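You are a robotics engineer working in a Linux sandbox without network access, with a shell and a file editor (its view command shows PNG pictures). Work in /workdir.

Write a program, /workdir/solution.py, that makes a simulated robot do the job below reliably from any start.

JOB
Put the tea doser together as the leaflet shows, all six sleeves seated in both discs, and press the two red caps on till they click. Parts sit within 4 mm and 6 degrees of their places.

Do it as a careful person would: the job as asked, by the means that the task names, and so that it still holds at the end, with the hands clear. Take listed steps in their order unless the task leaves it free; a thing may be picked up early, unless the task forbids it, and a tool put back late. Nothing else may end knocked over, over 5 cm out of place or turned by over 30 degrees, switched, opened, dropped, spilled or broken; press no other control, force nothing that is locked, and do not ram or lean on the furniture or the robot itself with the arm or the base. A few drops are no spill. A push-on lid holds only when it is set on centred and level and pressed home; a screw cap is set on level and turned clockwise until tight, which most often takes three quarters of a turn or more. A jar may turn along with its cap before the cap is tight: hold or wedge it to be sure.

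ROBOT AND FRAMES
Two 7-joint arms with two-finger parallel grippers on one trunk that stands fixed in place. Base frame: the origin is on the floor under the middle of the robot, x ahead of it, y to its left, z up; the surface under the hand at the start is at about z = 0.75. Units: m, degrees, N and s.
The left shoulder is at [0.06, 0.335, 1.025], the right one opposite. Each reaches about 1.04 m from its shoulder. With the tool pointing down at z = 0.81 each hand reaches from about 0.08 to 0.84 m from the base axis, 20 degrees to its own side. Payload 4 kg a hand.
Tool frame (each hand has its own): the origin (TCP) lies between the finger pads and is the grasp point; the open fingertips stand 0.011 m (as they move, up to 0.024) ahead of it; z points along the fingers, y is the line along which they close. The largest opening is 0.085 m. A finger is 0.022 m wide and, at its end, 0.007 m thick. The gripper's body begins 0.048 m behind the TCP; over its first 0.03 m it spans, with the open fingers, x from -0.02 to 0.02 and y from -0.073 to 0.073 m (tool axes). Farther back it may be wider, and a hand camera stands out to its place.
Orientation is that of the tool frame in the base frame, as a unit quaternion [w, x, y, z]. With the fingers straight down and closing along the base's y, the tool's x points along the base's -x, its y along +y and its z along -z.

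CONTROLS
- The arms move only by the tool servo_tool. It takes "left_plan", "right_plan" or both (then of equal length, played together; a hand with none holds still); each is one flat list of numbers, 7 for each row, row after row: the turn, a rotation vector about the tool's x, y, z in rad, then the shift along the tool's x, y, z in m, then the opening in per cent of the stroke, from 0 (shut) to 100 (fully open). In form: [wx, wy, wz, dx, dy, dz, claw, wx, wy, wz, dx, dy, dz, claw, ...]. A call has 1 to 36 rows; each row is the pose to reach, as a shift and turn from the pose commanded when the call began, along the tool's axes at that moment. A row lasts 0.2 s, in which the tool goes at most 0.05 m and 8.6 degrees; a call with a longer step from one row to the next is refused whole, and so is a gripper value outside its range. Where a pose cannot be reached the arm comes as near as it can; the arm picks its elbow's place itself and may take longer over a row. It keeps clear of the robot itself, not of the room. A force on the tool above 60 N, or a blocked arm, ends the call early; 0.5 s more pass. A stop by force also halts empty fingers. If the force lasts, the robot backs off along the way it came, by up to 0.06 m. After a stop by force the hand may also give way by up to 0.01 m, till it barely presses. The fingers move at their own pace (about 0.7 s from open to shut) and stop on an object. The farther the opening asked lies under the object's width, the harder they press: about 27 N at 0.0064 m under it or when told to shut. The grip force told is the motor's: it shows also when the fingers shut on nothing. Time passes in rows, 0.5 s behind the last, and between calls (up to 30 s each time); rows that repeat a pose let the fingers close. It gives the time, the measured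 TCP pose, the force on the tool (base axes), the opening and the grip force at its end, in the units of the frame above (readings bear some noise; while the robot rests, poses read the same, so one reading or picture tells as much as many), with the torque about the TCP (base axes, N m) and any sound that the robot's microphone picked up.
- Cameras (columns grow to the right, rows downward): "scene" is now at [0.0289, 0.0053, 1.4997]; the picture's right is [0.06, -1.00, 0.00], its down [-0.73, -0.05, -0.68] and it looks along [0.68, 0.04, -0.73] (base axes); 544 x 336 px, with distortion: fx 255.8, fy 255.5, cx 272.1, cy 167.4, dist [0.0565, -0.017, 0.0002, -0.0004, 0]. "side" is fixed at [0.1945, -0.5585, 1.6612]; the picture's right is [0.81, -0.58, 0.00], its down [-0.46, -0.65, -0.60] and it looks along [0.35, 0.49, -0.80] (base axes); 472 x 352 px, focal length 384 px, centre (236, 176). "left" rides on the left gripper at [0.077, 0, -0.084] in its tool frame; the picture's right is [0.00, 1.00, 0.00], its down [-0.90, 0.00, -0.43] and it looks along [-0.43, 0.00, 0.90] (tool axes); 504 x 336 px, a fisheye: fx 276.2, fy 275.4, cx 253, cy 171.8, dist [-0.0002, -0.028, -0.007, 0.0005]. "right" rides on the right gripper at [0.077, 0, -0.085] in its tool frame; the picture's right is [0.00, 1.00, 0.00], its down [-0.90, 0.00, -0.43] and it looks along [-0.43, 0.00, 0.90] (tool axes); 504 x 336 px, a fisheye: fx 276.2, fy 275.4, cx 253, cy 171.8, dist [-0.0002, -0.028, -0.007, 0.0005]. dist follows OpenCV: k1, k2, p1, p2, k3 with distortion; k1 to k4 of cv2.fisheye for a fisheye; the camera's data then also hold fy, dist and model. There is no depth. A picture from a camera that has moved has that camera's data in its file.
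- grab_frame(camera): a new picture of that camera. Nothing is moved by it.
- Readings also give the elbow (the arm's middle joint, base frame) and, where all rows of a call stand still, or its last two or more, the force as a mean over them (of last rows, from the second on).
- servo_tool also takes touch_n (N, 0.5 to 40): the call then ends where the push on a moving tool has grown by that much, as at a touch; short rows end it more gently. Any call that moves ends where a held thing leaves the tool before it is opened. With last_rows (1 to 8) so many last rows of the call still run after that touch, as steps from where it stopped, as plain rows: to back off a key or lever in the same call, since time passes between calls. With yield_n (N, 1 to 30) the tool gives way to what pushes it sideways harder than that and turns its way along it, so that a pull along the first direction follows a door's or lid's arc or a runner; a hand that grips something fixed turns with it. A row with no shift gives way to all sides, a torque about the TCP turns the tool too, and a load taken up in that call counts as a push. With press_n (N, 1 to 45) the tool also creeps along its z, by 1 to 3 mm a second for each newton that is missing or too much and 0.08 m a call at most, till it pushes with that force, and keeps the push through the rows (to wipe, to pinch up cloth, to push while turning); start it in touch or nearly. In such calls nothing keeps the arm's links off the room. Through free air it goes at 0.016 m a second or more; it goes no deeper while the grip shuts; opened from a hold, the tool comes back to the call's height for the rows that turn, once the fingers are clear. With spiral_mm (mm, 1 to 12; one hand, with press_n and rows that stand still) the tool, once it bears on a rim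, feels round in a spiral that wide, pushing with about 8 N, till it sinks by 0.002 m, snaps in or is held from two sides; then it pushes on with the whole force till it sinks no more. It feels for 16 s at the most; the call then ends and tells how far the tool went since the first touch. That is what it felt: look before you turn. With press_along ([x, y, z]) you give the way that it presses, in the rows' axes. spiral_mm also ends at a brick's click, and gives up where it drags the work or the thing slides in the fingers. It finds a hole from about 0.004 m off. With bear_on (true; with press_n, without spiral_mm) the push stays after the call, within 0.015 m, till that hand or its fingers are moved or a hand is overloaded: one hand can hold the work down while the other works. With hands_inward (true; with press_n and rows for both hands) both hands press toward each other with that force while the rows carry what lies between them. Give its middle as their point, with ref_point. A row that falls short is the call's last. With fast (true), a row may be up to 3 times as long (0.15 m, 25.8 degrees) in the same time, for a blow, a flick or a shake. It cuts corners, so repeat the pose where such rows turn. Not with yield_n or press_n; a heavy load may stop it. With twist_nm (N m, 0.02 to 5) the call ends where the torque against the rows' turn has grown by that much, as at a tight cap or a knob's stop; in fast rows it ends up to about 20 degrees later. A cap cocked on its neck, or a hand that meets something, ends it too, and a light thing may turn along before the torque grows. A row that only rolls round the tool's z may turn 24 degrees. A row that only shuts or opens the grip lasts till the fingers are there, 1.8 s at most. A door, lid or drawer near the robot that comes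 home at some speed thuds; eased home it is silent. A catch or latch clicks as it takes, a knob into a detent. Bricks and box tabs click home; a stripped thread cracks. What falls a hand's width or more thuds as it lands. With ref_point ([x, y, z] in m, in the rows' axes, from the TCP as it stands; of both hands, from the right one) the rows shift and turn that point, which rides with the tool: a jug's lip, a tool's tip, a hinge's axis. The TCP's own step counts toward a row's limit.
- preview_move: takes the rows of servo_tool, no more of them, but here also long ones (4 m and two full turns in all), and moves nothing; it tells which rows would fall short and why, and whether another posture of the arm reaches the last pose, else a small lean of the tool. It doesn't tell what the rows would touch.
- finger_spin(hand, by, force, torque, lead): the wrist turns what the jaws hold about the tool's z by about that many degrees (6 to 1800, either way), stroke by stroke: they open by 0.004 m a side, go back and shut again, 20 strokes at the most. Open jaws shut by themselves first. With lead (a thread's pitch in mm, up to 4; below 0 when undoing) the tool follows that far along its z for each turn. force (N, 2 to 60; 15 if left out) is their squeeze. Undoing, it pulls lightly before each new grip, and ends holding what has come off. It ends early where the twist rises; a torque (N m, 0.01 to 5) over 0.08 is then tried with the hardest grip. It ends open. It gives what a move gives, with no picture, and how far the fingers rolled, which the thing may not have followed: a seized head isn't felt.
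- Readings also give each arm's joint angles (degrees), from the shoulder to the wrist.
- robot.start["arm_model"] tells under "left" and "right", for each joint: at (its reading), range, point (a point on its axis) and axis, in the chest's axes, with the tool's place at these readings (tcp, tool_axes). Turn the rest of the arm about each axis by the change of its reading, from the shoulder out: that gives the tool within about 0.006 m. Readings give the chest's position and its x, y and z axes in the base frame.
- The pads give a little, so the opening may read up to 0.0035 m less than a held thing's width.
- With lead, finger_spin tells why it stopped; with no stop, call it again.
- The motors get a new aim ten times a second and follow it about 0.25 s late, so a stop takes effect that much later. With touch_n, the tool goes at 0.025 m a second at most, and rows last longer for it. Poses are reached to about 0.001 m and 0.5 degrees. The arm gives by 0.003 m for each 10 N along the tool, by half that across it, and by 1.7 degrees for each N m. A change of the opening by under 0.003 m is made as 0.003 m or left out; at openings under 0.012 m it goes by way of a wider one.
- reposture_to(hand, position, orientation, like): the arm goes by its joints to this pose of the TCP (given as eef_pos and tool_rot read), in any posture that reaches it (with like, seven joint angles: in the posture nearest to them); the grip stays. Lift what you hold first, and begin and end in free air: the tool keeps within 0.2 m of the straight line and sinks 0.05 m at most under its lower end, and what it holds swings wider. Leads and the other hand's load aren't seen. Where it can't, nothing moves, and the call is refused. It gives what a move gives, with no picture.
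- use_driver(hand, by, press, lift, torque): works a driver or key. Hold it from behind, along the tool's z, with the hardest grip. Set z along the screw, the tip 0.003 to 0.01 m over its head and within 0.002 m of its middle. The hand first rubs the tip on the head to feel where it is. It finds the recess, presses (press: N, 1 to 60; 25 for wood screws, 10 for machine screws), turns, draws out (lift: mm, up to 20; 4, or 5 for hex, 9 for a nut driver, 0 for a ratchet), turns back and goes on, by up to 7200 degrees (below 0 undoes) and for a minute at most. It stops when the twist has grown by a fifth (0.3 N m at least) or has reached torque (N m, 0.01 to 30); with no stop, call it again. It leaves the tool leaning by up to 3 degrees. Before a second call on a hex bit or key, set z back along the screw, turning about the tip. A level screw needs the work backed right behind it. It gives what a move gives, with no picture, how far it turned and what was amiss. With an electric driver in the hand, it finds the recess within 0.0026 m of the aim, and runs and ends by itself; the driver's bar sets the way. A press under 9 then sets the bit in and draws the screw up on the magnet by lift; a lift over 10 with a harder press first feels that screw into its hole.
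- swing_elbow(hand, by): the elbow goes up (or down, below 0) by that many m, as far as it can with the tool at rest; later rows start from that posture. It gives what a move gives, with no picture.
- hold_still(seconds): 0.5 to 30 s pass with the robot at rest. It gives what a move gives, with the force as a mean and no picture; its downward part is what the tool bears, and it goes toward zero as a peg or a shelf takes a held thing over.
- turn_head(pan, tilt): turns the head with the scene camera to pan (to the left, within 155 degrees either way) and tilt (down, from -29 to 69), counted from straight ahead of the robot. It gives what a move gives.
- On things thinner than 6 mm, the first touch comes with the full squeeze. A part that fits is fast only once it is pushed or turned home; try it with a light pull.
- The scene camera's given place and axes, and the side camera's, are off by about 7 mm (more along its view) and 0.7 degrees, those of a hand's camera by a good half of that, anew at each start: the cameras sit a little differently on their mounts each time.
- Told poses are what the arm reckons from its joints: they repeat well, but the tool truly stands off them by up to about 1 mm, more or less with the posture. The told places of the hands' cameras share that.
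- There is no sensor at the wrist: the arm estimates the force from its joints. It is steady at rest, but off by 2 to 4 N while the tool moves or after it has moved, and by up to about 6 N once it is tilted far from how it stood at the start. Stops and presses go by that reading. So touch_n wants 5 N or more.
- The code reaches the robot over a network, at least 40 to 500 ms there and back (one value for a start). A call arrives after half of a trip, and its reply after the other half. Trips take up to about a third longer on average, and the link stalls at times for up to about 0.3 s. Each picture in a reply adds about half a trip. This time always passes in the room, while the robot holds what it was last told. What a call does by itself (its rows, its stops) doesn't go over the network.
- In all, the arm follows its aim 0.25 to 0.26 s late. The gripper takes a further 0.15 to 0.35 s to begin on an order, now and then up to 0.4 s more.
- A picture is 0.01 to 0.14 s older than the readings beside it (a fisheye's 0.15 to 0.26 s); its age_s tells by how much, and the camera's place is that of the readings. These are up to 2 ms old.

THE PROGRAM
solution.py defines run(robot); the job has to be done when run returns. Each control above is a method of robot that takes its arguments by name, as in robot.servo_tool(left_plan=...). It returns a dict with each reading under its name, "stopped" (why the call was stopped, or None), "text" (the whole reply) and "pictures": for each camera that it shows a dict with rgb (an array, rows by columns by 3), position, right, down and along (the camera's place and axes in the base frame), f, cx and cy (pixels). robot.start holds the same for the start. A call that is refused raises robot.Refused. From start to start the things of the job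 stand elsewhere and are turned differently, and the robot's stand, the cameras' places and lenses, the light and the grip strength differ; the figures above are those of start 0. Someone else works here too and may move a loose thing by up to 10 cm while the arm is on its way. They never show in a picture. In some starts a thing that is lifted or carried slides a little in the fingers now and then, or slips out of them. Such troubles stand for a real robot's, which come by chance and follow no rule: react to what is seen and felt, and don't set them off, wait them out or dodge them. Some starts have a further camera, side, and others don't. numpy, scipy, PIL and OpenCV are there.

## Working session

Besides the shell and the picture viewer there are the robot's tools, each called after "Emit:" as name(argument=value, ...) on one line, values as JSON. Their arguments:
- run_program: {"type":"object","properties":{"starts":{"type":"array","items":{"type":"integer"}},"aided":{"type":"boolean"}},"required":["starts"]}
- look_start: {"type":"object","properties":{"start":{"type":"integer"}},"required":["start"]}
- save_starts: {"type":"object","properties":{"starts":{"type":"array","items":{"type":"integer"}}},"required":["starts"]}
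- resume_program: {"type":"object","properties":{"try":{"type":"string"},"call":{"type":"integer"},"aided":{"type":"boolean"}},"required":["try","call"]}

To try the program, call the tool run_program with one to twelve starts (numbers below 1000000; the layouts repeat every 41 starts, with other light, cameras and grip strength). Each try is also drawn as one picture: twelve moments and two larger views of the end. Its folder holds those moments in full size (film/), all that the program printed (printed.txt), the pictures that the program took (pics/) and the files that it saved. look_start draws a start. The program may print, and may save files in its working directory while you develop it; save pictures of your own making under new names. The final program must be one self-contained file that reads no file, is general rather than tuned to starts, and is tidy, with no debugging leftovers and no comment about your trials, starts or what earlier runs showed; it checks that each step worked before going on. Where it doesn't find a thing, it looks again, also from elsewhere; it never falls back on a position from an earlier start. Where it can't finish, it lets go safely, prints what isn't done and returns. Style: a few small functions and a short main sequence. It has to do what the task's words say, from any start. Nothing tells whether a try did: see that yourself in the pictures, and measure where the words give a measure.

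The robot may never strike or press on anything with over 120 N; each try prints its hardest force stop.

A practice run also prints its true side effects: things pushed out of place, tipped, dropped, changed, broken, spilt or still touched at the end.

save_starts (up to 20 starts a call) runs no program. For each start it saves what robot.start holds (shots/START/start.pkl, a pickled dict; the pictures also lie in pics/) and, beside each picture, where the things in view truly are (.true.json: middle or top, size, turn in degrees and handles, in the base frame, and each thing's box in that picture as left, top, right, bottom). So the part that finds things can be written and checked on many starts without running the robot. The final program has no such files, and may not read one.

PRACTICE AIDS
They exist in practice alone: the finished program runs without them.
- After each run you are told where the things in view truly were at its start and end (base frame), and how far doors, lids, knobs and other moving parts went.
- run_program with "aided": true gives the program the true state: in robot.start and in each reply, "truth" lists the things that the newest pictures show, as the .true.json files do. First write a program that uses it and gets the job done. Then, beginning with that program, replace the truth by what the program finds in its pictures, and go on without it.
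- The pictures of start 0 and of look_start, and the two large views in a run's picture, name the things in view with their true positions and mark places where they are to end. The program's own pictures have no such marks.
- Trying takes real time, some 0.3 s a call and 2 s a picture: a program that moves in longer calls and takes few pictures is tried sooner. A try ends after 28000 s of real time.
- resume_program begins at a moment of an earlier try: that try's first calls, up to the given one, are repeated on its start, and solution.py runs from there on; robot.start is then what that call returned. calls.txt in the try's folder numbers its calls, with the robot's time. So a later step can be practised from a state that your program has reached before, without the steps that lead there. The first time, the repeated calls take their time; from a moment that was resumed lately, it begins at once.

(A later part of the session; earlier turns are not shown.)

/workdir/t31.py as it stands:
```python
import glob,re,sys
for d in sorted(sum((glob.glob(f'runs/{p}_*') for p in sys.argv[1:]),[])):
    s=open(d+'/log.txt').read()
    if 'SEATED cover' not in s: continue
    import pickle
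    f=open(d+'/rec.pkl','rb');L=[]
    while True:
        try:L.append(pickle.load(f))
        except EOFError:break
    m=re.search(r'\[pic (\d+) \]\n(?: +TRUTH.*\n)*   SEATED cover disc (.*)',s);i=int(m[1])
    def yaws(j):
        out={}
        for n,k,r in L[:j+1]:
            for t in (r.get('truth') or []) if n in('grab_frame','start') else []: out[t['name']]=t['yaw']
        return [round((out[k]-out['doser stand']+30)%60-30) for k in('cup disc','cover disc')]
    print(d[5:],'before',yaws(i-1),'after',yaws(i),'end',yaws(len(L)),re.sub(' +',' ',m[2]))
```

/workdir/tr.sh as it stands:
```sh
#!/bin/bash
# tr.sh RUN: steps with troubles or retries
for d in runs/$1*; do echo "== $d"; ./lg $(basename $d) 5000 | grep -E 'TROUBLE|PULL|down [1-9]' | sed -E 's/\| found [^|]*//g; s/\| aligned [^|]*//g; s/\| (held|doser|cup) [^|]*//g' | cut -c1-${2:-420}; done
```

Emit:
run_program(starts=[51,57,63,69,70,42,45,46], aided=true)

```text
start 51: the program ran to its end; ended at 715 s after 355 calls; force stops 0; side effects: none; picture: runs/029_start51/film.png
truly, at the start (base frame, m): doser stand middle [0.771, -0.085, 0.844], turned 0.0 degrees; cup disc middle [0.726, 0.098, 0.769], turned -78.0 degrees; cover disc middle [0.733, 0.252, 0.768], turned -78.0 degrees; dosing sleeve middle [0.632, 0.302, 0.774], turned -93.0 degrees; dosing sleeve middle [0.629, 0.254, 0.774], turned -93.0 degrees; dosing sleeve middle [0.627, 0.205, 0.774], turned -93.0 degrees; dosing sleeve middle [0.624, 0.156, 0.774], turned -93.0 degrees; dosing sleeve middle [0.622, 0.107, 0.774], turned -93.0 degrees; dosing sleeve middle [0.619, 0.058, 0.774], turned -93.0 degrees; spacer middle [0.655, -0.454, 0.777], turned -96.0 degrees; hopper bridge middle [0.664, -0.362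, 0.77], turned -96.0 degrees; hopper middle [0.776, -0.35, 0.803], turned -96.0 degrees; hopper lid middle [0.765, -0.459, 0.768], turned -96.0 degrees; catch beaker middle [0.756, -0.557, 0.778], turned -96.0 degrees; retaining cap middle [0.65, -0.504, 0.762], turned -96.0 degrees; retaining cap middle [0.645, -0.554, 0.762], turned -96.0 degrees
truly, at the end (base frame, m): doser stand middle [0.708, -0.121, 0.844], turned -1.0 degrees; cup disc middle [0.692, -0.12, 0.859], turned -180.0 degrees; cover disc middle [0.692, -0.121, 0.896], turned -119.0 degrees; dosing sleeve middle [0.672, -0.156, 0.868], turned -97.0 degrees; dosing sleeve middle [0.65, -0.121, 0.868], turned -179.0 degrees; dosing sleeve middle [0.713, -0.157, 0.868], turned 124.0 degrees; dosing sleeve middle [0.67, -0.084, 0.868], turned 125.0 degrees; dosing sleeve middle [0.734, -0.12, 0.868], turned 58.0 degrees; dosing sleeve middle [0.713, -0.084, 0.868], turned -168.0 degrees; spacer middle [0.608, -0.12, 0.894], turned -66.0 degrees; hopper bridge middle [0.649, -0.12, 0.921], turned 179.0 degrees; hopper middle [0.65, -0.12, 0.942], turned -77.0 degrees; hopper lid middle [0.65, -0.12, 0.998], turned -66.0 degrees; catch beaker middle [0.792, -0.122, 0.786], turned -77.0 degrees; retaining cap middle [0.608, -0.12, 0.934], turned -65.0 degrees; retaining cap middle [0.692, -0.121, 0.934], turned -62.0 degrees
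Trouble: the sleeve is not where it was
The tea doser is put together.

start 57: the program ran to its end; ended at 699 s after 345 calls; force stops 0; side effects: none; picture: runs/029_start57/film.png
truly, at the start (base frame, m): doser stand middle [0.748, 0.054, 0.844], turned -89.0 degrees; cup disc middle [0.711, 0.28, 0.769], turned -76.0 degrees; cover disc middle [0.713, 0.434, 0.768], turned -76.0 degrees; dosing sleeve middle [0.61, 0.481, 0.774], turned -91.0 degrees; dosing sleeve middle [0.609, 0.432, 0.774], turned -91.0 degrees; dosing sleeve middle [0.609, 0.383, 0.774], turned -91.0 degrees; dosing sleeve middle [0.608, 0.334, 0.774], turned -91.0 degrees; dosing sleeve middle [0.607, 0.285, 0.774], turned -91.0 degrees; dosing sleeve middle [0.607, 0.236, 0.774], turned -91.0 degrees; spacer middle [0.626, -0.296, 0.777], turned -84.0 degrees; hopper bridge middle [0.616, -0.204, 0.77], turned -84.0 degrees; hopper middle [0.723, -0.169, 0.803], turned -84.0 degrees; hopper lid middle [0.735, -0.279, 0.768], turned -84.0 degrees; catch beaker middle [0.746, -0.376, 0.778], turned -84.0 degrees; retaining cap middle [0.632, -0.346, 0.762], turned -84.0 degrees; retaining cap middle [0.637, -0.396, 0.762], turned -84.0 degrees
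truly, at the end (base frame, m): doser stand middle [0.728, 0.054, 0.844], turned -85.0 degrees; cup disc middle [0.727, 0.07, 0.859], turned -84.0 degrees; cover disc middle [0.726, 0.069, 0.896], turned -86.0 degrees; dosing sleeve middle [0.731, 0.028, 0.868], turned -69.0 degrees; dosing sleeve middle [0.692, 0.045, 0.868], turned -90.0 degrees; dosing sleeve middle [0.765, 0.052, 0.868], turned -122.0 degrees; dosing sleeve middle [0.688, 0.086, 0.868], turned -85.0 degrees; dosing sleeve middle [0.76, 0.094, 0.868], turned -174.0 degrees; dosing sleeve middle [0.722, 0.111, 0.868], turned -149.0 degrees; spacer middle [0.718, 0.153, 0.894], turned -64.0 degrees; hopper bridge middle [0.722, 0.112, 0.921], turned -85.0 degrees; hopper middle [0.722, 0.112, 0.942], turned -64.0 degrees; hopper lid middle [0.722, 0.112, 0.998], turned -54.0 degrees; catch beaker middle [0.736, -0.03, 0.786], turned -4.0 degrees; retaining cap middle [0.719, 0.154, 0.934], turned -35.0 degrees; retaining cap middle [0.726, 0.07, 0.934], turned -49.0 degrees
Trouble: the sleeve is not where it was
The tea doser is put together.

start 63: the program ran to its end; ended at 600 s after 302 calls; force stops 0; side effects: none; picture: runs/029_start63/film.png
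truly, at the start (base frame, m): doser stand middle [0.715, -0.053, 0.844], turned -87.0 degrees; cup disc middle [0.668, 0.175, 0.769], turned -78.0 degrees; cover disc middle [0.677, 0.329, 0.768], turned -78.0 degrees; dosing sleeve middle [0.575, 0.38, 0.774], turned -93.0 degrees; dosing sleeve middle [0.573, 0.331, 0.774], turned -93.0 degrees; dosing sleeve middle [0.57, 0.282, 0.774], turned -93.0 degrees; dosing sleeve middle [0.567, 0.233, 0.774], turned -93.0 degrees; dosing sleeve middle [0.565, 0.184, 0.774], turned -93.0 degrees; dosing sleeve middle [0.562, 0.135, 0.774], turned -93.0 degrees; spacer middle [0.62, -0.402, 0.777], turned -89.0 degrees; hopper bridge middle [0.617, -0.309, 0.77], turned -89.0 degrees; hopper middle [0.727, -0.283, 0.803], turned -89.0 degrees; hopper lid middle [0.73, -0.393, 0.768], turned -89.0 degrees; catch beaker middle [0.732, -0.491, 0.778], turned -89.0 degrees; retaining cap middle [0.621, -0.452, 0.762], turned -89.0 degrees; retaining cap middle [0.622, -0.502, 0.762], turned -89.0 degrees
truly, at the end (base frame, m): doser stand middle [0.715, -0.053, 0.844], turned -87.0 degrees; cup disc middle [0.714, -0.036, 0.859], turned -147.0 degrees; cover disc middle [0.713, -0.037, 0.896], turned -87.0 degrees; dosing sleeve middle [0.715, -0.078, 0.868], turned -34.0 degrees; dosing sleeve middle [0.678, -0.059, 0.868], turned 171.0 degrees; dosing sleeve middle [0.676, -0.017, 0.868], turned -156.0 degrees; dosing sleeve middle [0.712, 0.006, 0.868], turned -157.0 degrees; dosing sleeve middle [0.751, -0.055, 0.868], turned -163.0 degrees; dosing sleeve middle [0.749, -0.013, 0.868], turned -168.0 degrees; spacer middle [0.709, 0.047, 0.894], turned -50.0 degrees; hopper bridge middle [0.711, 0.005, 0.921],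 turned -87.0 degrees; hopper middle [0.712, 0.005, 0.942], turned -66.0 degrees; hopper lid middle [0.712, 0.005, 0.998], turned -56.0 degrees; catch beaker middle [0.719, -0.137, 0.786], turned 3.0 degrees; retaining cap middle [0.71, 0.047, 0.934], turned -46.0 degrees; retaining cap middle [0.714, -0.037, 0.934], turned -41.0 degrees
The tea doser is put together.

start 69: the program ran to its end; ended at 575 s after 313 calls; force stops 0; side effects: none; picture: runs/029_start69/film.png
truly, at the start (base frame, m): doser stand middle [0.559, -0.049, 0.844], turned -93.0 degrees; cup disc middle [0.579, 0.173, 0.769], turned -75.0 degrees; cover disc middle [0.579, 0.327, 0.768], turned -75.0 degrees; dosing sleeve middle [0.475, 0.372, 0.774], turned -90.0 degrees; dosing sleeve middle [0.475, 0.323, 0.774], turned -90.0 degrees; dosing sleeve middle [0.475, 0.274, 0.774], turned -90.0 degrees; dosing sleeve middle [0.475, 0.225, 0.774], turned -90.0 degrees; dosing sleeve middle [0.475, 0.176, 0.774], turned -90.0 degrees; dosing sleeve middle [0.475, 0.127, 0.774], turned -90.0 degrees; spacer middle [0.498, -0.399, 0.777], turned -93.0 degrees; hopper bridge middle [0.503, -0.306, 0.77], turned -93.0 degrees; hopper middle [0.614, -0.289, 0.803], turned -93.0 degrees; hopper lid middle [0.608, -0.399, 0.768], turned -93.0 degrees; catch beaker middle [0.603, -0.497, 0.778], turned -93.0 degrees; retaining cap middle [0.495, -0.449, 0.762], turned -93.0 degrees; retaining cap middle [0.493, -0.499, 0.762], turned -93.0 degrees
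truly, at the end (base frame, m): doser stand middle [0.559, -0.049, 0.844], turned -93.0 degrees; cup disc middle [0.561, -0.033, 0.859], turned -95.0 degrees; cover disc middle [0.561, -0.033, 0.896], turned -94.0 degrees; dosing sleeve middle [0.557, -0.075, 0.868], turned -143.0 degrees; dosing sleeve middle [0.523, -0.05, 0.868], turned -40.0 degrees; dosing sleeve middle [0.595, -0.058, 0.868], turned -92.0 degrees; dosing sleeve middle [0.527, -0.008, 0.868], turned -50.0 degrees; dosing sleeve middle [0.599, -0.016, 0.868], turned -50.0 degrees; dosing sleeve middle [0.565, 0.009, 0.868], turned -135.0 degrees; spacer middle [0.564, 0.051, 0.894], turned 20.0 degrees; hopper bridge middle [0.562, 0.009, 0.921], turned -92.0 degrees; hopper middle [0.562, 0.009, 0.942], turned -66.0 degrees; hopper lid middle [0.562, 0.008, 0.998], turned -51.0 degrees; catch beaker middle [0.555, -0.134, 0.786], turned -1.0 degrees; retaining cap middle [0.564, 0.051, 0.934], turned -6.0 degrees; retaining cap middle [0.56, -0.033, 0.934], turned -21.0 degrees
The tea doser is put together.

start 70: the program ran to its end; ended at 572 s after 296 calls; force stops 0; side effects: none; picture: runs/029_start70/film.png
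truly, at the start (base frame, m): doser stand middle [0.593, -0.115, 0.844], turned 155.0 degrees; cup disc middle [0.613, 0.144, 0.769], turned -74.0 degrees; cover disc middle [0.609, 0.298, 0.768], turned -74.0 degrees; dosing sleeve middle [0.504, 0.341, 0.774], turned -89.0 degrees; dosing sleeve middle [0.505, 0.292, 0.774], turned -89.0 degrees; dosing sleeve middle [0.507, 0.243, 0.774], turned -89.0 degrees; dosing sleeve middle [0.508, 0.194, 0.774], turned -89.0 degrees; dosing sleeve middle [0.509, 0.145, 0.774], turned -89.0 degrees; dosing sleeve middle [0.51, 0.096, 0.774], turned -89.0 degrees; spacer middle [0.547, -0.463, 0.777], turned -84.0 degrees; hopper bridge middle [0.537, -0.37, 0.77], turned -84.0 degrees; hopper middle [0.644, -0.336, 0.803], turned -84.0 degrees; hopper lid middle [0.656, -0.445, 0.768], turned -84.0 degrees; catch beaker middle [0.666, -0.543, 0.778], turned -84.0 degrees; retaining cap middle [0.552, -0.513, 0.762], turned -84.0 degrees; retaining cap middle [0.557, -0.562, 0.762], turned -84.0 degrees
truly, at the end (base frame, m): doser stand middle [0.593, -0.115, 0.844], turned 155.0 degrees; cup disc middle [0.608, -0.122, 0.859], turned -83.0 degrees; cover disc middle [0.607, -0.121, 0.896], turned -84.0 degrees; dosing sleeve middle [0.569, -0.106, 0.868], turned -111.0 degrees; dosing sleeve middle [0.603, -0.08, 0.868], turned -81.0 degrees; dosing sleeve middle [0.574, -0.147, 0.868], turned -25.0 degrees; dosing sleeve middle [0.641, -0.097, 0.868], turned -95.0 degrees; dosing sleeve middle [0.613, -0.164, 0.868], turned -116.0 degrees; dosing sleeve middle [0.647, -0.138, 0.868], turned -72.0 degrees; spacer middle [0.683, -0.157, 0.894], turned -53.0 degrees; hopper bridge middle [0.646, -0.139, 0.921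], turned 155.0 degrees; hopper middle [0.645, -0.139, 0.942], turned -64.0 degrees; hopper lid middle [0.646, -0.139, 0.998], turned -54.0 degrees; catch beaker middle [0.516, -0.078, 0.786], turned -79.0 degrees; retaining cap middle [0.683, -0.157, 0.934], turned -35.0 degrees; retaining cap middle [0.607, -0.121, 0.934], turned -39.0 degrees
The tea doser is put together.

start 42: the program ran to its end; ended at 721 s after 339 calls; force stops 0; side effects: none; picture: runs/029_start42/film.png
truly, at the start (base frame, m): doser stand middle [0.601, 0.131, 0.844], turned -162.0 degrees; cup disc middle [0.629, 0.323, 0.769], turned -75.0 degrees; cover disc middle [0.629, 0.477, 0.768], turned -75.0 degrees; dosing sleeve middle [0.525, 0.522, 0.774], turned -90.0 degrees; dosing sleeve middle [0.525, 0.473, 0.774], turned -90.0 degrees; dosing sleeve middle [0.525, 0.424, 0.774], turned -90.0 degrees; dosing sleeve middle [0.525, 0.375, 0.774], turned -90.0 degrees; dosing sleeve middle [0.525, 0.326, 0.774], turned -90.0 degrees; dosing sleeve middle [0.525, 0.277, 0.774], turned -90.0 degrees; spacer middle [0.521, -0.227, 0.777], turned -96.0 degrees; hopper bridge middle [0.53, -0.134, 0.77], turned -96.0 degrees; hopper middle [0.642, -0.122, 0.803], turned -96.0 degrees; hopper lid middle [0.631, -0.231, 0.768], turned -96.0 degrees; catch beaker middle [0.622, -0.329, 0.778], turned -96.0 degrees; retaining cap middle [0.516, -0.276, 0.762], turned -96.0 degrees; retaining cap middle [0.511, -0.326, 0.762], turned -96.0 degrees
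truly, at the end (base frame, m): doser stand middle [0.601, 0.131, 0.844], turned -162.0 degrees; cup disc middle [0.617, 0.136, 0.859], turned -102.0 degrees; cover disc middle [0.617, 0.136, 0.896], turned -101.0 degrees; dosing sleeve middle [0.577, 0.122, 0.868], turned -114.0 degrees; dosing sleeve middle [0.586, 0.164, 0.868], turned -146.0 degrees; dosing sleeve middle [0.608, 0.094, 0.868], turned -131.0 degrees; dosing sleeve middle [0.625, 0.176, 0.868], turned 159.0 degrees; dosing sleeve middle [0.648, 0.107, 0.868], turned -119.0 degrees; dosing sleeve middle [0.657, 0.149, 0.868], turned -84.0 degrees; spacer middle [0.695, 0.162, 0.894], turned -19.0 degrees; hopper bridge middle [0.656, 0.149, 0.921], turned -162.0 degrees; hopper middle [0.656, 0.149, 0.942], turned -77.0 degrees; hopper lid middle [0.656, 0.149, 0.998], turned -64.0 degrees; catch beaker middle [0.52, 0.105, 0.786], turned -68.0 degrees; retaining cap middle [0.696, 0.162, 0.934], turned -13.0 degrees; retaining cap middle [0.616, 0.136, 0.934], turned -116.0 degrees
Trouble: the left arm was held up: stopped in row 4 (left hand): the held thing left the tool; the commanded pose is now the measured one
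Trouble: the right arm was held up: stopped in row 5 (right hand): the held thing left the tool; the commanded pose is now the measured one
The tea doser is put together.

start 45: the program ran to its end; ended at 669 s after 320 calls; force stops 0; side effects: none; picture: runs/029_start45/film.png
truly, at the start (base frame, m): doser stand middle [0.691, -0.073, 0.844], turned -5.0 degrees; cup disc middle [0.67, 0.141, 0.769], turned -74.0 degrees; cover disc middle [0.666, 0.295, 0.768], turned -74.0 degrees; dosing sleeve middle [0.561, 0.338, 0.774], turned -89.0 degrees; dosing sleeve middle [0.562, 0.289, 0.774], turned -89.0 degrees; dosing sleeve middle [0.563, 0.24, 0.774], turned -89.0 degrees; dosing sleeve middle [0.565, 0.191, 0.774], turned -89.0 degrees; dosing sleeve middle [0.566, 0.142, 0.774], turned -89.0 degrees; dosing sleeve middle [0.567, 0.093, 0.774], turned -89.0 degrees; spacer middle [0.596, -0.419, 0.777], turned -94.0 degrees; hopper bridge middle [0.603, -0.326, 0.77], turned -94.0 degrees; hopper middle [0.715, -0.312, 0.803], turned -94.0 degrees; hopper lid middle [0.707, -0.421, 0.768], turned -94.0 degrees; catch beaker middle [0.699, -0.519, 0.778], turned -94.0 degrees; retaining cap middle [0.593, -0.469, 0.762], turned -94.0 degrees; retaining cap middle [0.589, -0.519, 0.762], turned -94.0 degrees
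truly, at the end (base frame, m): doser stand middle [0.691, -0.073, 0.844], turned -5.0 degrees; cup disc middle [0.675, -0.072, 0.859], turned -65.0 degrees; cover disc middle [0.675, -0.072, 0.896], turned -123.0 degrees; dosing sleeve middle [0.717, -0.076, 0.868], turned -133.0 degrees; dosing sleeve middle [0.693, -0.11, 0.868], turned -119.0 degrees; dosing sleeve middle [0.699, -0.038, 0.868], turned -159.0 degrees; dosing sleeve middle [0.651, -0.107, 0.868], turned -50.0 degrees; dosing sleeve middle [0.657, -0.034, 0.868], turned -73.0 degrees; dosing sleeve middle [0.633, -0.069, 0.868], turned -49.0 degrees; spacer middle [0.592, -0.065, 0.894], turned -58.0 degrees; hopper bridge middle [0.633, -0.068, 0.921], turned 176.0 degrees; hopper middle [0.633, -0.069, 0.942], turned -69.0 degrees; hopper lid middle [0.632, -0.069, 0.998], turned -58.0 degrees; catch beaker middle [0.776, -0.079, 0.786], turned -83.0 degrees; retaining cap middle [0.591, -0.065, 0.934], turned -53.0 degrees; retaining cap middle [0.675, -0.072, 0.934], turned -54.0 degrees
Trouble: the left arm was held up: stopped in row 4 (left hand): the held thing left the tool; the commanded pose is now the measured one
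The tea doser is put together.

start 46: the program ran to its end; ended at 674 s after 329 calls; force stops 0; side effects: none; picture: runs/029_start46/film.png
truly, at the start (base frame, m): doser stand middle [0.691, -0.056, 0.844], turned -156.0 degrees; cup disc middle [0.728, 0.154, 0.769], turned -71.0 degrees; cover disc middle [0.718, 0.308, 0.768], turned -71.0 degrees; dosing sleeve middle [0.611, 0.346, 0.774], turned -86.0 degrees; dosing sleeve middle [0.614, 0.297, 0.774], turned -86.0 degrees; dosing sleeve middle [0.617, 0.249, 0.774], turned -86.0 degrees; dosing sleeve middle [0.621, 0.2, 0.774], turned -86.0 degrees; dosing sleeve middle [0.624, 0.151, 0.774], turned -86.0 degrees; dosing sleeve middle [0.627, 0.102, 0.774], turned -86.0 degrees; spacer middle [0.664, -0.384, 0.777], turned -90.0 degrees; hopper bridge middle [0.665, -0.291, 0.77], turned -90.0 degrees; hopper middle [0.775, -0.269, 0.803], turned -90.0 degrees; hopper lid middle [0.774, -0.379, 0.768], turned -90.0 degrees; catch beaker middle [0.773, -0.477, 0.778], turned -90.0 degrees; retaining cap middle [0.664, -0.434, 0.762], turned -90.0 degrees; retaining cap middle [0.663, -0.484, 0.762], turned -90.0 degrees
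truly, at the end (base frame, m): doser stand middle [0.691, -0.056, 0.844], turned -156.0 degrees; cup disc middle [0.706, -0.049, 0.859], turned -156.0 degrees; cover disc middle [0.706, -0.049, 0.896], turned -96.0 degrees; dosing sleeve middle [0.702, -0.09, 0.868], turned -57.0 degrees; dosing sleeve middle [0.672, -0.024, 0.868], turned -158.0 degrees; dosing sleeve middle [0.711, -0.007, 0.868], turned -162.0 degrees; dosing sleeve middle [0.668, -0.066, 0.868], turned -147.0 degrees; dosing sleeve middle [0.745, -0.031, 0.868], turned -156.0 degrees; dosing sleeve middle [0.74, -0.073, 0.868], turned 139.0 degrees; spacer middle [0.783, -0.016, 0.894], turned -57.0 degrees; hopper bridge middle [0.745, -0.032, 0.921], turned -157.0 degrees; hopper middle [0.744, -0.032, 0.942], turned -72.0 degrees; hopper lid middle [0.744, -0.031, 0.998], turned -61.0 degrees; catch beaker middle [0.614, -0.09, 0.786], turned -56.0 degrees; retaining cap middle [0.783, -0.016, 0.934], turned -54.0 degrees; retaining cap middle [0.706, -0.05, 0.934], turned -53.0 degrees
Trouble: the right arm was held up: stopped in row 4 (right hand): the held thing left the tool; the commanded pose is now the measured one
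The tea doser is put together.
```

```bash
cd /workdir && for d in 029_start42 029_start45 029_start46 025_start2; do echo "== $d"; grep -E -B3 -A8 "^TROUBLE.*left the tool" runs/$d/log.txt | grep -E "STOP|TRUTH" | sed -E 's/ +/ /g; s/miss.*open/open/; s/STOP.*t=/t=/' | cut -c1-110; grep -E "^STEP|^TROUBLE" runs/$d/log.txt | grep -B1 "left the tool" | grep STEP; done; ./tr.sh 029 900 | sed -E 's/\| (firm|SLID) [^|]*//g; s/ mount.*//' | cut -c1-260; python t31.py 029
```

```text
== 029_start42
 servo left 19 {} at [623.7 475.8 907.2] open 17.3 t=381.7 ['stopped in row 4 (left hand): the held thing left
 TRUTH cover disc (0.629, 0.476, 0.768) -75.0 0 [0.754, 0.782]
 servo right 21 {} at [ 625.3 -232.4 933.9] open 5.5 t=656.5 ['stopped in row 5 (right hand): the held thing l
 TRUTH hopper lid (0.639, -0.247, 0.768) -92.0 0 [0.754, 0.782]
STEP cover disc tilt 30 headings 15 -12
STEP lid tilt 30 headings 10 38
== 029_start45
 TRUTH cup disc (0.67, 0.14, 0.769) -74.0 0 [0.754, 0.784]
 servo left 15 {} at [663.2 144.1 925.3] open 15.2 t=137.3 ['stopped in row 4 (left hand): the held thing left
 TRUTH cup disc (0.669, 0.142, 0.769) -72.0 0 [0.754, 0.784]
STEP cup disc tilt 35 headings -34 -25
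== 029_start46
 TRUTH hopper bridge (0.664, -0.291, 0.77) -90.0 0 [0.766, 0.774]
 servo right 19 {} at [ 663.4 -296.4 891.4] open 35.1 t=456.1 ['stopped in row 4 (right hand): the held thing 
 TRUTH hopper bridge (0.665, -0.289, 0.77) -89.0 0 [0.766, 0.774]
STEP bridge tilt 35 headings 90 24
== 025_start2
 servo right 21 {} at [ 736.4 -425.5 980. ] open 37.1 t=152.8 ['stopped in row 5 (right hand): the held thing 
 TRUTH catch beaker (0.74, -0.435, 0.778) -96.0 0 [0.754, 0.802]
STEP beaker tilt 15 headings -10 10
== runs/029_start42
TROUBLE the left arm was held up: stopped in row 4 (left hand): the held thing left the tool; the commanded pose is now the measured one |
TROUBLE the right arm was held up: stopped in row 5 (right hand): the held thing left the tool; the commanded pose is now the measured one |
== runs/029_start45
TROUBLE the left arm was held up: stopped in row 4 (left hand): the held thing left the tool; the commanded pose is now the measured one |
STEP cover disc tilt 30 headings 6 -45 | down 0 [0.6 -0. 5.6 0.3 -0.3 -0.2] | down 1 [0.5 0. -0.1 -0.2 -0.4 0.2] | SEATED cover disc 0.79 [-0.1 -0.2 -0.2 -0. -0. 1.1] | TWIST 1.3 |
== runs/029_start46
TROUBLE the right arm was held up: stopped in row 4 (right hand): the held thing left the tool; the commanded pose is now the measured one |
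STEP cap tilt 20 headings -15 23 | down 0 [0.1 -0. 8.7 -0.2 -0.1 0.1] | down 1 [-0. -0.6 0.9 -0.1 0.1 -0.1] | SEATED cap 0.94 [0.2 0.4 0.1 -0. 0. 0. ] | press 15 [-3.7 -0.8 12.7] [0.1 0.7 -12.8] False | press 22 [-3.2 0.4 19.3] [-0.3 0.7 -13. ] False | press 3
== runs/029_start51
PULL [-60 -20 0] blocked 0 0 | tilt 50 heading 65 | pulled [-35.2 -11.8 0. ] -1.8 |
PULL [-20 -20 0] blocked 3 0 | tilt 50 heading 64 | pulled [-27.5 -25.5 0. ] 0.8 |
STEP beaker tilt 15 headings -20 -1 | down 0 [0.3 0.2 2.8 0.1 -0.2 0.2] | down 1 [0.2 -0.1 -0.1 -0.1 -0. -0.4] | SEATED beaker 0.91 [-1. 0.1 0.1 -0. 0. 0. ] |
TROUBLE the sleeve is not where it was |
== runs/029_start57
PULL [-20 0 0] blocked 0 0 | tilt 50 heading 31 | pulled [-21.5 -0.1 0. ] 3.8 |
TROUBLE the sleeve is not where it was |
STEP sleeve tilt 15 headings 5 -25 | down 0 [-0.3 -0.2 3.6 0.2 -0. -0. ] | down 1 [-0.8 -0.4 3.6 -0.2 0.1 -0.3] | down 2 [1.7 0. 5.3 -0.2 0. 0.7] | down 3 [-0.1 1. 4.5 0.2 0.4 -0.1] | down 4 [-0.1 1.2 -0.4 0. -0.6 -0. ] | SEATED sleeve 0.94 [-1.3 -0.5 -0. 0. 0
== runs/029_start63
== runs/029_start69
== runs/029_start70
STEP sleeve tilt 15 headings -45 -75 | down 0 [0.6 0.5 3.2 -0.1 -0.2 0.1] | down 1 [-0.3 0. -0.6 0. -0.1 0.1] | SEATED sleeve 0.91 [0.2 0. 0.2 0. -0. -0. ] |
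029_start42 before [0, 1] after [0, 1] end [0, 1] 0.77 [-0.6 -0.3 0.1 0. 0. 0.3]
029_start45 before [0, 7] after [0, 2] end [0, 2] 0.79 [-0.1 -0.2 -0.2 -0. -0. 1.1]
029_start46 before [0, 1] after [0, 0] end [0, 0] 0.79 [-0.3 -0.3 0.3 0. 0. -0.2]
029_start51 before [1, 1] after [1, 2] end [1, 2] 0.81 [-0.4 0.1 1.5 0. 0. 0.2]
029_start57 before [2, 2] after [2, 3] end [1, -1] 0.77 [-0.2 0.2 -0.2 0. -0. 0.5]
029_start63 before [0, 0] after [0, 0] end [0, 0] 0.78 [ 0.2 1.3 -0.6 -0. -0. -0.1]
029_start69 before [0, 0] after [0, -2] end [-2, -1] 0.83 [ 0.5 0.1 -0.1 0. -0. -2. ]
029_start70 before [2, 1] after [2, 1] end [2, 1] 0.86 [-0.4 -0.2 -0.6 -0. 0. -0.5]
```

```bash
cd /workdir && cat build.sh && ./build.sh final && wc solution.py && sed -n 1,420p solution.py
```

```text
#!/bin/bash
# build.sh dev | final
cd /workdir
if [ "$1" = final ]; then cat src/[a-y]_*.py | grep -v '#DBG' > solution.py; else cat src/[a-y]_*.py src/z_dev.py > solution.py; fi
python -m py_compile solution.py && wc -l solution.py
1166 solution.py
 1166  7260 54614 solution.py
"""Puts the tea doser together. Lengths are in mm, angles in degrees, poses are 4x4 matrices."""
from copy import copy
from dataclasses import dataclass, field, replace
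from itertools import product

import cv2
import numpy as np
from scipy.spatial.transform import Rotation

TABLE, TRAY = 750.0, 754.0
UP = np.array([0.0, 0.0, 1.0])


# ---------------------------------------------------------------- poses

def pose(at=(0, 0, 0), turn=(0, 0, 0)):
    T = np.eye(4)
    T[:3, :3] = Rotation.from_rotvec(np.radians(turn)).as_matrix()
    T[:3, 3] = at
    return T


def spot(x, y, z, yaw=0):
    return pose((x, y, z), (0, 0, yaw))


def inv(T):
    return np.linalg.inv(T)


def apply(T, points):
    return points @ T[:3, :3].T + T[:3, 3]


def change(A, B):
    """Shift and turn that lead from pose A to pose B, in A's axes."""
    D = inv(A) @ B
    return np.r_[D[:3, 3], np.degrees(Rotation.from_matrix(D[:3, :3]).as_rotvec())]


def yaw_of(T):
    return np.degrees(np.arctan2(T[1, 0], T[0, 0]))


def tilt_of(tool):
    return np.degrees(np.arcsin(tool[2, 0]))


def wrap(angle, period=360):
    return (angle + period / 2) % period - period / 2


def norm(v):
    return np.linalg.norm(v, axis=-1)


# ---------------------------------------------------------------- the parts

@dataclass(eq=False)
class Kind:
    """Shape and look of a part, with its origin in the middle of its foot."""
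    name: str
    drums: list                 # upright cylinders: x, y, radius, bottom, top
    rims: list                  # further circular edges: x, y, radius, height
    key: tuple                  # the circle to search for: radius, height
    colour: tuple               # its usual colour, and the distance from the axis where it shows
    boxes: list = field(default_factory=list)       # x0, x1, y0, y1, z0, z1
    period: float = 0           # the turn after which it looks the same; 0 if round
    width: float = 0            # between the pads
    grip_z: float = 0           # height of the pads' middle
    extras: list = field(default_factory=list)      # boxes that only count as obstacles
    lines: list = field(default_factory=list)       # further straight edges, by their ends
    tipped: np.ndarray = field(default_factory=pose)        # how the shape lies, if it does not stand
    clear: float = 0.52         # the share of its outline that has to show for it to count as seen


def lying(kind, colour):
    """A tube on its side, with the origin under its middle and x along it."""
    _, _, radius, _, length = kind.drums[0]
    return replace(kind, rims=[], key=(radius + 1, radius), colour=(colour, 4), period=180, grip_z=radius, clear=0.4,
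                   extras=[(-radius, radius, -radius, radius, 0, z) for z in range(0, length + 1, 5)],
                   tipped=pose((-length / 2, 0, radius), (0, 90, 0)))


SIX = [(42 * np.cos(a), 42 * np.sin(a)) for a in np.radians(np.arange(0, 360, 60))]
POST_X, RING_X, HOPPER_X, CUP_Z, PIN_TOP = -84, 101, -42, 94, 187

STAND = Kind("stand",
             [(0, 0, 18, 11, 88), (0, 0, 64, 88.5, 94), (0, 0, 6, 94, 167), (0, 0, 4, 167, 186),
              (POST_X, 0, 10, 11, 121.5), (POST_X, 0, 4, 121.5, 186), (RING_X, 0, 28.4, 11, 14)],
             [(42, 0, 10, 94), (RING_X, 0, 23.6, 14)], (64, 94), ((165, 165, 167), 25),
             [(-104.5, 135.5, -60, 60, 0, 11.5)], 360, 12, 114, [(58, 76, -12, 12, 56, 76)])
BEAKER = Kind("beaker", [(0, 0, 23, 0, 48)], [(0, 0, 20, 48)], (21.5, 48), ((205, 203, 205), 21.5),
              width=46, grip_z=47)
CUP = Kind("cup disc", [(0, 0, 62, 0, 9.5), (0, 0, 12.8, 9.5, 30)],
           [(0, 0, 6.3, 30)] + [(x, y, 13.5, 9.5) for x, y in SIX], (62, 9.5), ((235, 232, 228), 58),
           period=60, width=26, grip_z=29)
SLEEVE = Kind("sleeve", [(0, 0, 12.8, 0, 40)], [(0, 0, 10, 40)], (11.5, 40), ((125, 115, 55), 11.5),
              width=26, grip_z=39)
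COVER = Kind("cover disc", [(0, 0, 62, 0, 9.5), (0, 0, 13, 9.5, 28)],
             [(0, 0, 6.3, 28)] + [(x, y, 10.1, 9.5) for x, y in SIX], (62, 9.5), ((68, 118, 187), 57),
             period=60, width=26, grip_z=29)
SPACER = Kind("spacer", [(0, 0, 10, 0, 46)], [(0, 0, 5, 46)], (10, 46), ((85, 86, 88), 7.5),
              width=20, grip_z=41)
BRIDGE = Kind("bridge", [], [(0, 0, 14, 8), (-42, 0, 4.6, 8), (42, 0, 4.6, 8)], (14, 8), ((82, 125, 105), 17.5),
              [(-56, 56, -21, 21, 0, 8)], 180, 42, 7)
CAP = Kind("cap", [(0, 0, 10, 0, 14.7)], [], (10, 14.7), ((235, 100, 97), 5), width=20, grip_z=19)
HOPPER = Kind("hopper", [(0, 0, 40.3, 78, 97.5)], [(0, 0, 37.3, 97.5)], (38.5, 97.5), ((180, 174, 155), 28),
              width=80, grip_z=90)
HOPPER_INSIDE = replace(HOPPER, drums=[], rims=[(0, 0, 40.3, 97.5), (0, 0, 37.3, 97.5), (0, 0, 10, 30), (0, 0, 10, 0)])
LID = Kind("lid", [(0, 0, 40.6, 7, 10), (0, 0, 8.8, 10, 26.5)], [], (40.6, 10), ((82, 83, 85), 30),
           width=18, grip_z=29)
FALLEN = {SLEEVE: lying(SLEEVE, (160, 125, 45)), SPACER: lying(SPACER, (60, 60, 62))}
LARGE = (COVER, CUP, BRIDGE, LID, HOPPER, BEAKER)
FINGERTIPS = Kind("open fingertips", [], [], (), (), lines=[
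    np.array(ends) * (1, side, 1) for side in (-1, 1) for ends in (
        [(11, 44.4, -26), (11, 44.4, 9)], [(11, 49.6, -26), (11, 49.6, 9)], [(11, 44.4, 9), (11, 49.6, 9)],
        [(11, 44.4, -26), (11, 49.6, -26)], [(-10.3, 42.6, -26), (-10.3, 42.6, 9)], [(-9, 42.6, 11), (9, 42.6, 11)])])


@dataclass(eq=False)
class Thing:
    kind: Kind
    pose: np.ndarray

    @property
    def body(self):
        """The frame in which its shape is given."""
        return self.pose @ self.kind.tipped


def joined(kind, riders):
    """The shape of a part together with the things that it carries, which are given in its frame."""
    for rider in riders:
        x, y, z = rider.pose[:3, 3]
        kind = replace(kind, drums=kind.drums + [np.add(drum, (x, y, 0, z, z)) for drum in rider.kind.drums],
                       boxes=kind.boxes + [np.add(box, (x, x, y, y, z, z)) for box in rider.kind.boxes])
        if rider.kind in (CUP, COVER):
            kind = replace(kind, key=np.add(rider.kind.key, (0, z)), colour=rider.kind.colour)
    return kind


def circle(x, y, radius, z):
    a = np.linspace(0, 2 * np.pi, int(20 + radius), endpoint=False)
    out = np.c_[np.cos(a), np.sin(a), 0 * a]
    return out * radius + (x, y, z), np.cross(UP, out)


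def line(a, b):
    a, b = np.array(a, float), np.array(b, float)
    n = int(3 + norm(b - a) / 6)
    return np.linspace(a, b, n + 2)[1:-1], np.tile((b - a) / norm(b - a), (n, 1))


def outline(kind, eye):
    """Points on the part's edges as seen from the eye, and the edges' directions there."""
    edges = [circle(*rim) for rim in kind.rims] + [line(*ends) for ends in kind.lines]
    for x, y, radius, bottom, top in kind.drums:
        edges += [circle(x, y, radius, bottom), circle(x, y, radius, top)]
        away = eye[:2] - (x, y)
        if norm(away) > radius and top - bottom > 12:
            for side in (-1, 1):
                a = np.arctan2(away[1], away[0]) + side * np.arccos(radius / norm(away))
                at = (x + radius * np.cos(a), y + radius * np.sin(a))
                edges.append(line((*at, bottom), (*at, top)))
    for x0, x1, y0, y1, bottom, top in kind.boxes:
        corners = [(x0, y0), (x1, y0), (x1, y1), (x0, y1)]
        edges += [line((*corners[i - 1], z), (*corners[i], z)) for i in range(4) for z in (bottom, top)]
    return np.vstack([e[0] for e in edges]), np.vstack([e[1] for e in edges])


def hidden(drums, boxes, points, eye, grow):
    """Which points the solids, grown by so much, hide from the eye."""
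    ray = eye - points + 1e-9
    result = np.zeros(len(points), bool)
    for x, y, radius, bottom, top in drums:
        span = np.sort(([bottom - grow, top + grow] - points[:, 2:]) / ray[:, 2:]).clip(0, 1)
        off = points[:, :2] - (x, y)
        nearest = (-(off * ray[:, :2]).sum(1) / (ray[:, :2] ** 2).sum(1)).clip(*span.T)
        result |= (span[:, 1] > span[:, 0]) & (norm(off + nearest[:, None] * ray[:, :2]) < radius + grow)
    for box in np.array(boxes, float):
        a, b = (box[0::2] - grow - points) / ray, (box[1::2] + grow - points) / ray
        result |= np.minimum(a, b).max(1).clip(0) < np.maximum(a, b).min(1).clip(None, 1)
    return result


def tip_ahead(opening):
    """How far the fingertips stand ahead of the TCP."""
    return np.sqrt(57.15 ** 2 - (opening / 2 - 5.45) ** 2) - 32.5


def hand_boxes(opening):
    """Fingers, links, body, wrist and cameras in the tool frame."""
    t, y = tip_ahead(opening), opening / 2
    half = [(-11, 11, y, y + 7, t - 20, t), (-11, 11, y, y + 13, t - 38, t - 20),
            (-16, 16, y, y + 31, t - 58, t - 35), (-20, 20, min(y, y / 2 + 3), y + 14, -50, t - 38),
            (-14, 14, 0, min(74, y + 54), -95, t - 56), (-20, 20, 0, 44, -100, -48),
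            (-38, 38, 0, 43, -150, -92), (-46, 46, 0, 46, -350, -140),
            (0, 80, 0, 48, -200, -150), (60, 100, 0, 20, -110, -74)]
    return np.array([box for x0, x1, y0, y1, z0, z1 in half
                     for box in ((x0, x1, y0, y1, z0, z1), (x0, x1, -y1, -y0, z0, z1))], float)


# ---------------------------------------------------------------- seeing

# How loosely a pose is known beforehand, as shifts and turns in its own axes.
STANDING = np.array([30, 30, 0.8, 0.25, 0.25, 10])
ROUGH = np.array([30, 30, 4, 0.7, 0.7, 10])
HELD = np.array([2, 2, 0.15, 0.3, 0.3, 2])
SLID = np.array([3, 3, 2, 2, 2, 4])
CELL = 1.5


def camera_pose(picture):
    axes = Rotation.from_matrix(np.transpose([picture[k] for k in ("right", "down", "along")]))
    return pose(1000 * np.array(picture["position"]), np.degrees(axes.as_rotvec()))


class View:
    """A hand camera's picture. `mount` is the camera's pose in the tool frame, shared by the hand's views."""

    def __init__(self, picture, mount, tool, opening):
        self.lens, self.mount, self.tool, self.opening = picture, mount, tool, opening
        self.image = cv2.GaussianBlur(picture["rgb"].astype(np.float32), (0, 0), 0.7)

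    @property
    def camera(self):
        return self.tool @ self.mount

    def project(self, points):
        p, lens = apply(inv(self.camera), points), self.lens
        radius = norm(p[..., :2]) + 1e-9
        angle = np.arctan2(radius, p[..., 2]).clip(0, 1.4)
        bent = angle * np.polyval([*lens["dist"][::-1], 1], angle ** 2)
        return p[..., :2] * (bent / radius)[..., None] * (lens["f"], lens["fy"]) + (lens["cx"], lens["cy"])

    def sample(self, pixels):
        pixels = pixels.astype(np.float32)
        return cv2.remap(self.image, pixels, None, cv2.INTER_LINEAR, borderMode=cv2.BORDER_REPLICATE)

    def shows(self, points, things=(), own=None):
        """Which points lie in the picture and are hidden neither by the hand nor by the things."""
        pixels, eye = self.project(points), self.camera[:3, 3]
        size = np.array(self.image.shape[1::-1])
        seen = (np.abs(pixels - size / 2) < size / 2 - 5).all(1) & (norm(pixels - size / 2) < 0.54 * size[0])
        if not (own and own.kind is FINGERTIPS):
            to_tool = inv(self.tool)
            seen &= ~hidden([], hand_boxes(self.opening)[:6], apply(to_tool, points), apply(to_tool, eye), 0.5)
        for thing in things:
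            to_thing = inv(thing.body)
            seen &= ~hidden(thing.kind.drums, thing.kind.boxes, apply(to_thing, points), apply(to_thing, eye),
                            -0.2 if thing is own else 1)
        return seen


class Edges:
    """The picture's edge strength across a thing's outline, and how the outline moves with the thing."""
    STEP = 0.25

    def __init__(self, view, thing, others, reach):
        points, along = outline(thing.kind, apply(inv(thing.body), view.camera[:3, 3]))
        points, along = apply(thing.body, points), along @ thing.body[:3, :3].T
        seen = view.shows(points, [thing] + [t for t in others if t is not thing], thing)
        self.points, along, self.count = points[seen], along[seen], int(seen.sum())
        if not self.count:
            return
        pixels = view.project(self.points)
        slopes = np.stack([view.project(self.points + 0.1 * e) - pixels for e in np.eye(3)], -1) / 0.1
        tangent = np.einsum("nij,nj->ni", slopes, along)
        tangent /= norm(tangent)[:, None] + 1e-9
        normal = tangent[:, ::-1] * (1, -1)
        self.pull = np.einsum("ni,nij->nj", normal, slopes)
        steps = np.arange(-reach - 0.75, reach + 0.76, self.STEP)
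        across = pixels[:, None] + steps[:, None] * normal[:, None]
        left, middle, right = (view.sample(across + k * tangent[:, None]) for k in (-1, 0, 1))
        mean = (left + middle + right) / 3
        self.steps = steps[3:-3]
        self.strength = norm(mean[:, 6:] - mean[:, :-6])
        self.askew = 0.75 * norm(right - left)[:, 3:-3]

    def rates(self, T):
        """Pixels across the edge for each mm and degree by which the frame T moves the points."""
        R = T[:3, :3]
        return np.c_[self.pull @ R, np.radians(np.cross(self.points - T[:3, 3], self.pull)) @ R]

    def support(self, offsets):
        """Mean edge evidence for each row of offsets of the outline, in pixels."""
        clean = (self.strength - self.askew).clip(0)
        index = np.rint((offsets - self.steps[0]) / self.STEP).astype(int).clip(0, len(self.steps) - 1)
        return (clean / (clean + 20))[np.arange(self.count), index].mean(-1)

    def nearest(self):
        """Offset and weight of the likeliest edge at each point."""
        s, rows = self.strength, np.arange(self.count)
        peaks = np.zeros_like(s)
        peaks[:, 1:-1] = (s - self.askew).clip(0)[:, 1:-1] * (s[:, 1:-1] >= s[:, :-2]) * (s[:, 1:-1] > s[:, 2:])
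        peaks /= peaks + 20
        i = (peaks * np.exp(-(self.steps / self.steps[-1]) ** 2)).argmax(1).clip(1, s.shape[1] - 2)
        a, b, c = s[rows, i - 1], s[rows, i], s[rows, i + 1]
        between = ((a - c) / np.minimum(a - 2 * b + c, -1e-6)).clip(-1, 1) * self.STEP / 2
        return self.steps[i] + between, peaks[rows, i]


def snap(view, thing, others, ranges):
    """Moves the thing to where its outline finds most edges, within ranges in its own axes; returns the support."""
    edges = Edges(view, thing, others, 24)
    if edges.count < 12:
        return 0
    count = 25 if np.count_nonzero(ranges) < 3 else 13
    moves = np.stack(np.meshgrid(*[np.linspace(-r, r, count if r else 1) for r in ranges]), -1).reshape(-1, 6)
    pivot = pose(UP * thing.kind.grip_z)
    support = edges.support(moves @ edges.rates(thing.pose @ pivot).T) - 0.02 * norm(moves / np.maximum(ranges, 1e-9)) ** 2
    thing.pose = thing.pose @ pivot @ pose(*moves[support.argmax()].reshape(2, 3)) @ inv(pivot)
    return support.max()


def fit(views, things, others=(), spread=STANDING, expected=None, mount=None, reaches=(4, 3, 2, 2)):
    """Fits the things' poses, and the camera mount if given, to the edges in the views.

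    Each pose is drawn toward the expected one within the spread. Returns for each thing
    the share of its visible outline that lies on an edge."""
    expected = expected or [thing.pose.copy() for thing in things]
    size, told = 6 * len(things) + 6, np.copy(mount)
    stiffness = np.r_[np.tile(spread, len(things)), [4, 4, 5, 0.4, 0.4, 0.4] if mount is not None else [1e-4] * 6] ** -2.0
    for reach in reaches:
        rates, offsets, weights, owners = [np.zeros((0, size))], [[]], [[]], [[]]
        for view in views:
            for k, thing in enumerate(things):
                edges = Edges(view, thing, [*things, *others], reach)
                if edges.count:
                    rate = np.zeros((edges.count, size))
                    rate[:, 6 * k:6 * k + 6], rate[:, -6:] = edges.rates(thing.pose), -edges.rates(view.camera)
                    for pile, values in zip((rates, offsets, weights, owners), (rate, *edges.nearest(), [k] * edges.count)):
                        pile.append(values)
        rates, offsets, weights, owners = (np.concatenate(pile) for pile in (rates, offsets, weights, owners))
        prior = np.concatenate([change(t.pose, e) for t, e in zip(things, expected)]
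                               + [np.zeros(6) if mount is None else change(mount, told)])
        step = np.zeros(size)
        for _ in range(8):
            w = weights / (1 + ((offsets - rates @ step) / (0.35 * reach)) ** 2) ** 2
            step = np.linalg.solve(rates.T @ (rates * w[:, None]) + np.diag(stiffness),
                                   rates.T @ (w * offsets) + stiffness * prior)
        for k, thing in enumerate(things):
            thing.pose = thing.pose @ pose(*step[6 * k:6 * k + 6].reshape(2, 3))
        if mount is not None:
            mount[:] = mount @ pose(*step[-6:].reshape(2, 3))
    found = (np.abs(offsets - rates @ step) < 1) & (weights > 0.25)
    return [found[owners == k].sum() / max((owners == k).sum(), 25) for k in range(len(things))]


def calibrate(views, marks):
    """Corrects the camera's mount: its turn from marks seen from several sides, its shift from the open fingers."""
    mount = views[0].mount
    fit(views, marks, mount=mount, reaches=(10, 8, 6, 4, 3, 2, 2))
    shifts = []
    for view in views:
        tips = Thing(FINGERTIPS, view.tool)
        snap(view, tips, [], (4, 4, 4, 0, 0, 0))
        fit([view], [tips], spread=np.array([9, 9, 9, 0.1, 0.1, 0.1]))
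        shifts.append((view.tool - tips.pose)[:3, 3] @ view.camera[:3, :3])
    mount[:] = mount @ pose(np.median(shifts, 0))


def colour_match(rgb, usual):
    """1 where a colour is the usual one, falling toward 0 with the difference in hue and brightness."""
    ratio = np.log((rgb + 15) / (np.array(usual) + 15.0))
    light = ratio.mean(-1)
    return 1 / (1 + (norm(ratio - light[..., None]) / 0.22) ** 2 + (light / 0.5) ** 2)


def templates(kind):
    """The part's outline from above, with the doubled angle of its edges, for each turn that counts."""
    half = int(max(kind.key[0], kind.colour[1], 24) / CELL) + 4
    u, v = np.mgrid[-half:half + 1, -half:half + 1] * CELL
    z = u + 1j * v
    shapes = [(abs(z) - kind.key[0], 2 * np.angle(z))]
    if kind in FALLEN.values():
        shapes = []
        for turn in np.radians(np.arange(0, 180, 15)):
            w = z * np.exp(-1j * turn)
            ends, sides = abs(w.real) + kind.tipped[0, 3], abs(w.imag) - kind.key[0]
            shapes.append((np.maximum(ends, sides), 2 * turn + np.pi * (sides > ends)))
    band = np.exp(-((abs(z) - kind.colour[1]) / 1.2) ** 2)
    rims = [np.exp(1j * angle - (off / 2) ** 2) for off, angle in shapes]
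    return [rim / abs(rim).sum() for rim in rims], band / band.sum()


def place_scores(view, kind, level, grid):
    """How well each place of a level grid shows the kind's colour and each of its templates."""
    pixels = view.project(np.dstack([*grid, 0 * grid[0] + level + kind.key[1]]))
    inside = ((pixels > 0) & (pixels < view.image.shape[1::-1])).all(2)
    flat = view.sample(pixels)
    gx, gy = np.gradient(flat, axis=(0, 1))
    oriented = ((gx + 1j * gy) ** 2).sum(2) * inside
    oriented /= np.abs(oriented) + 100
    rims, band = templates(kind)
    scores = [cv2.filter2D(oriented.real, -1, rim.real) + cv2.filter2D(oriented.imag, -1, rim.imag) for rim in rims]
    return np.clip(scores, 0, 1) * colour_match(cv2.filter2D(flat, -1, band).clip(0), kind.colour[0]) * inside


def likely_places(views, kind, level):
    """Places at which a part of the kind may be on that level, best first."""
    grid = np.mgrid[300:1000:CELL, -700:700:CELL]
    score = sum(place_scores(view, kind, level, grid) for view in views).max(0) / len(views)
    peaks = np.argwhere((score == cv2.dilate(score, np.ones((15, 15)))) & (score > 0.1))
    return sorted(((score[i, j], *grid[:, i, j]) for i, j in peaks), reverse=True)


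def settle(view, thing, others, reach=5):
    """Refines the pose of a thing that stands within reach of where it is believed; returns the fit's quality."""
    snap(view, thing, others, (reach, reach, 0, 0, 0, reach / 2 if thing.kind.period else 0))
    return fit([view], [thing], others)[0]


def held_pose(view, kind, believed):
    """The pose of a held part. It is taken to have slid far in the fingers only if that fits clearly better."""
    shape, spread = (HOPPER_INSIDE, SLID) if kind is HOPPER else (kind, HELD)
    best = Thing(shape, believed)
    snap(view, best, [], (2, 2, 0, 0, 0, kind.period and 10))
    to_beat = fit([view], [best], spread=spread)[0] + (0.1 if kind is HOPPER else 0.19 if kind in LARGE else 0.38)
```

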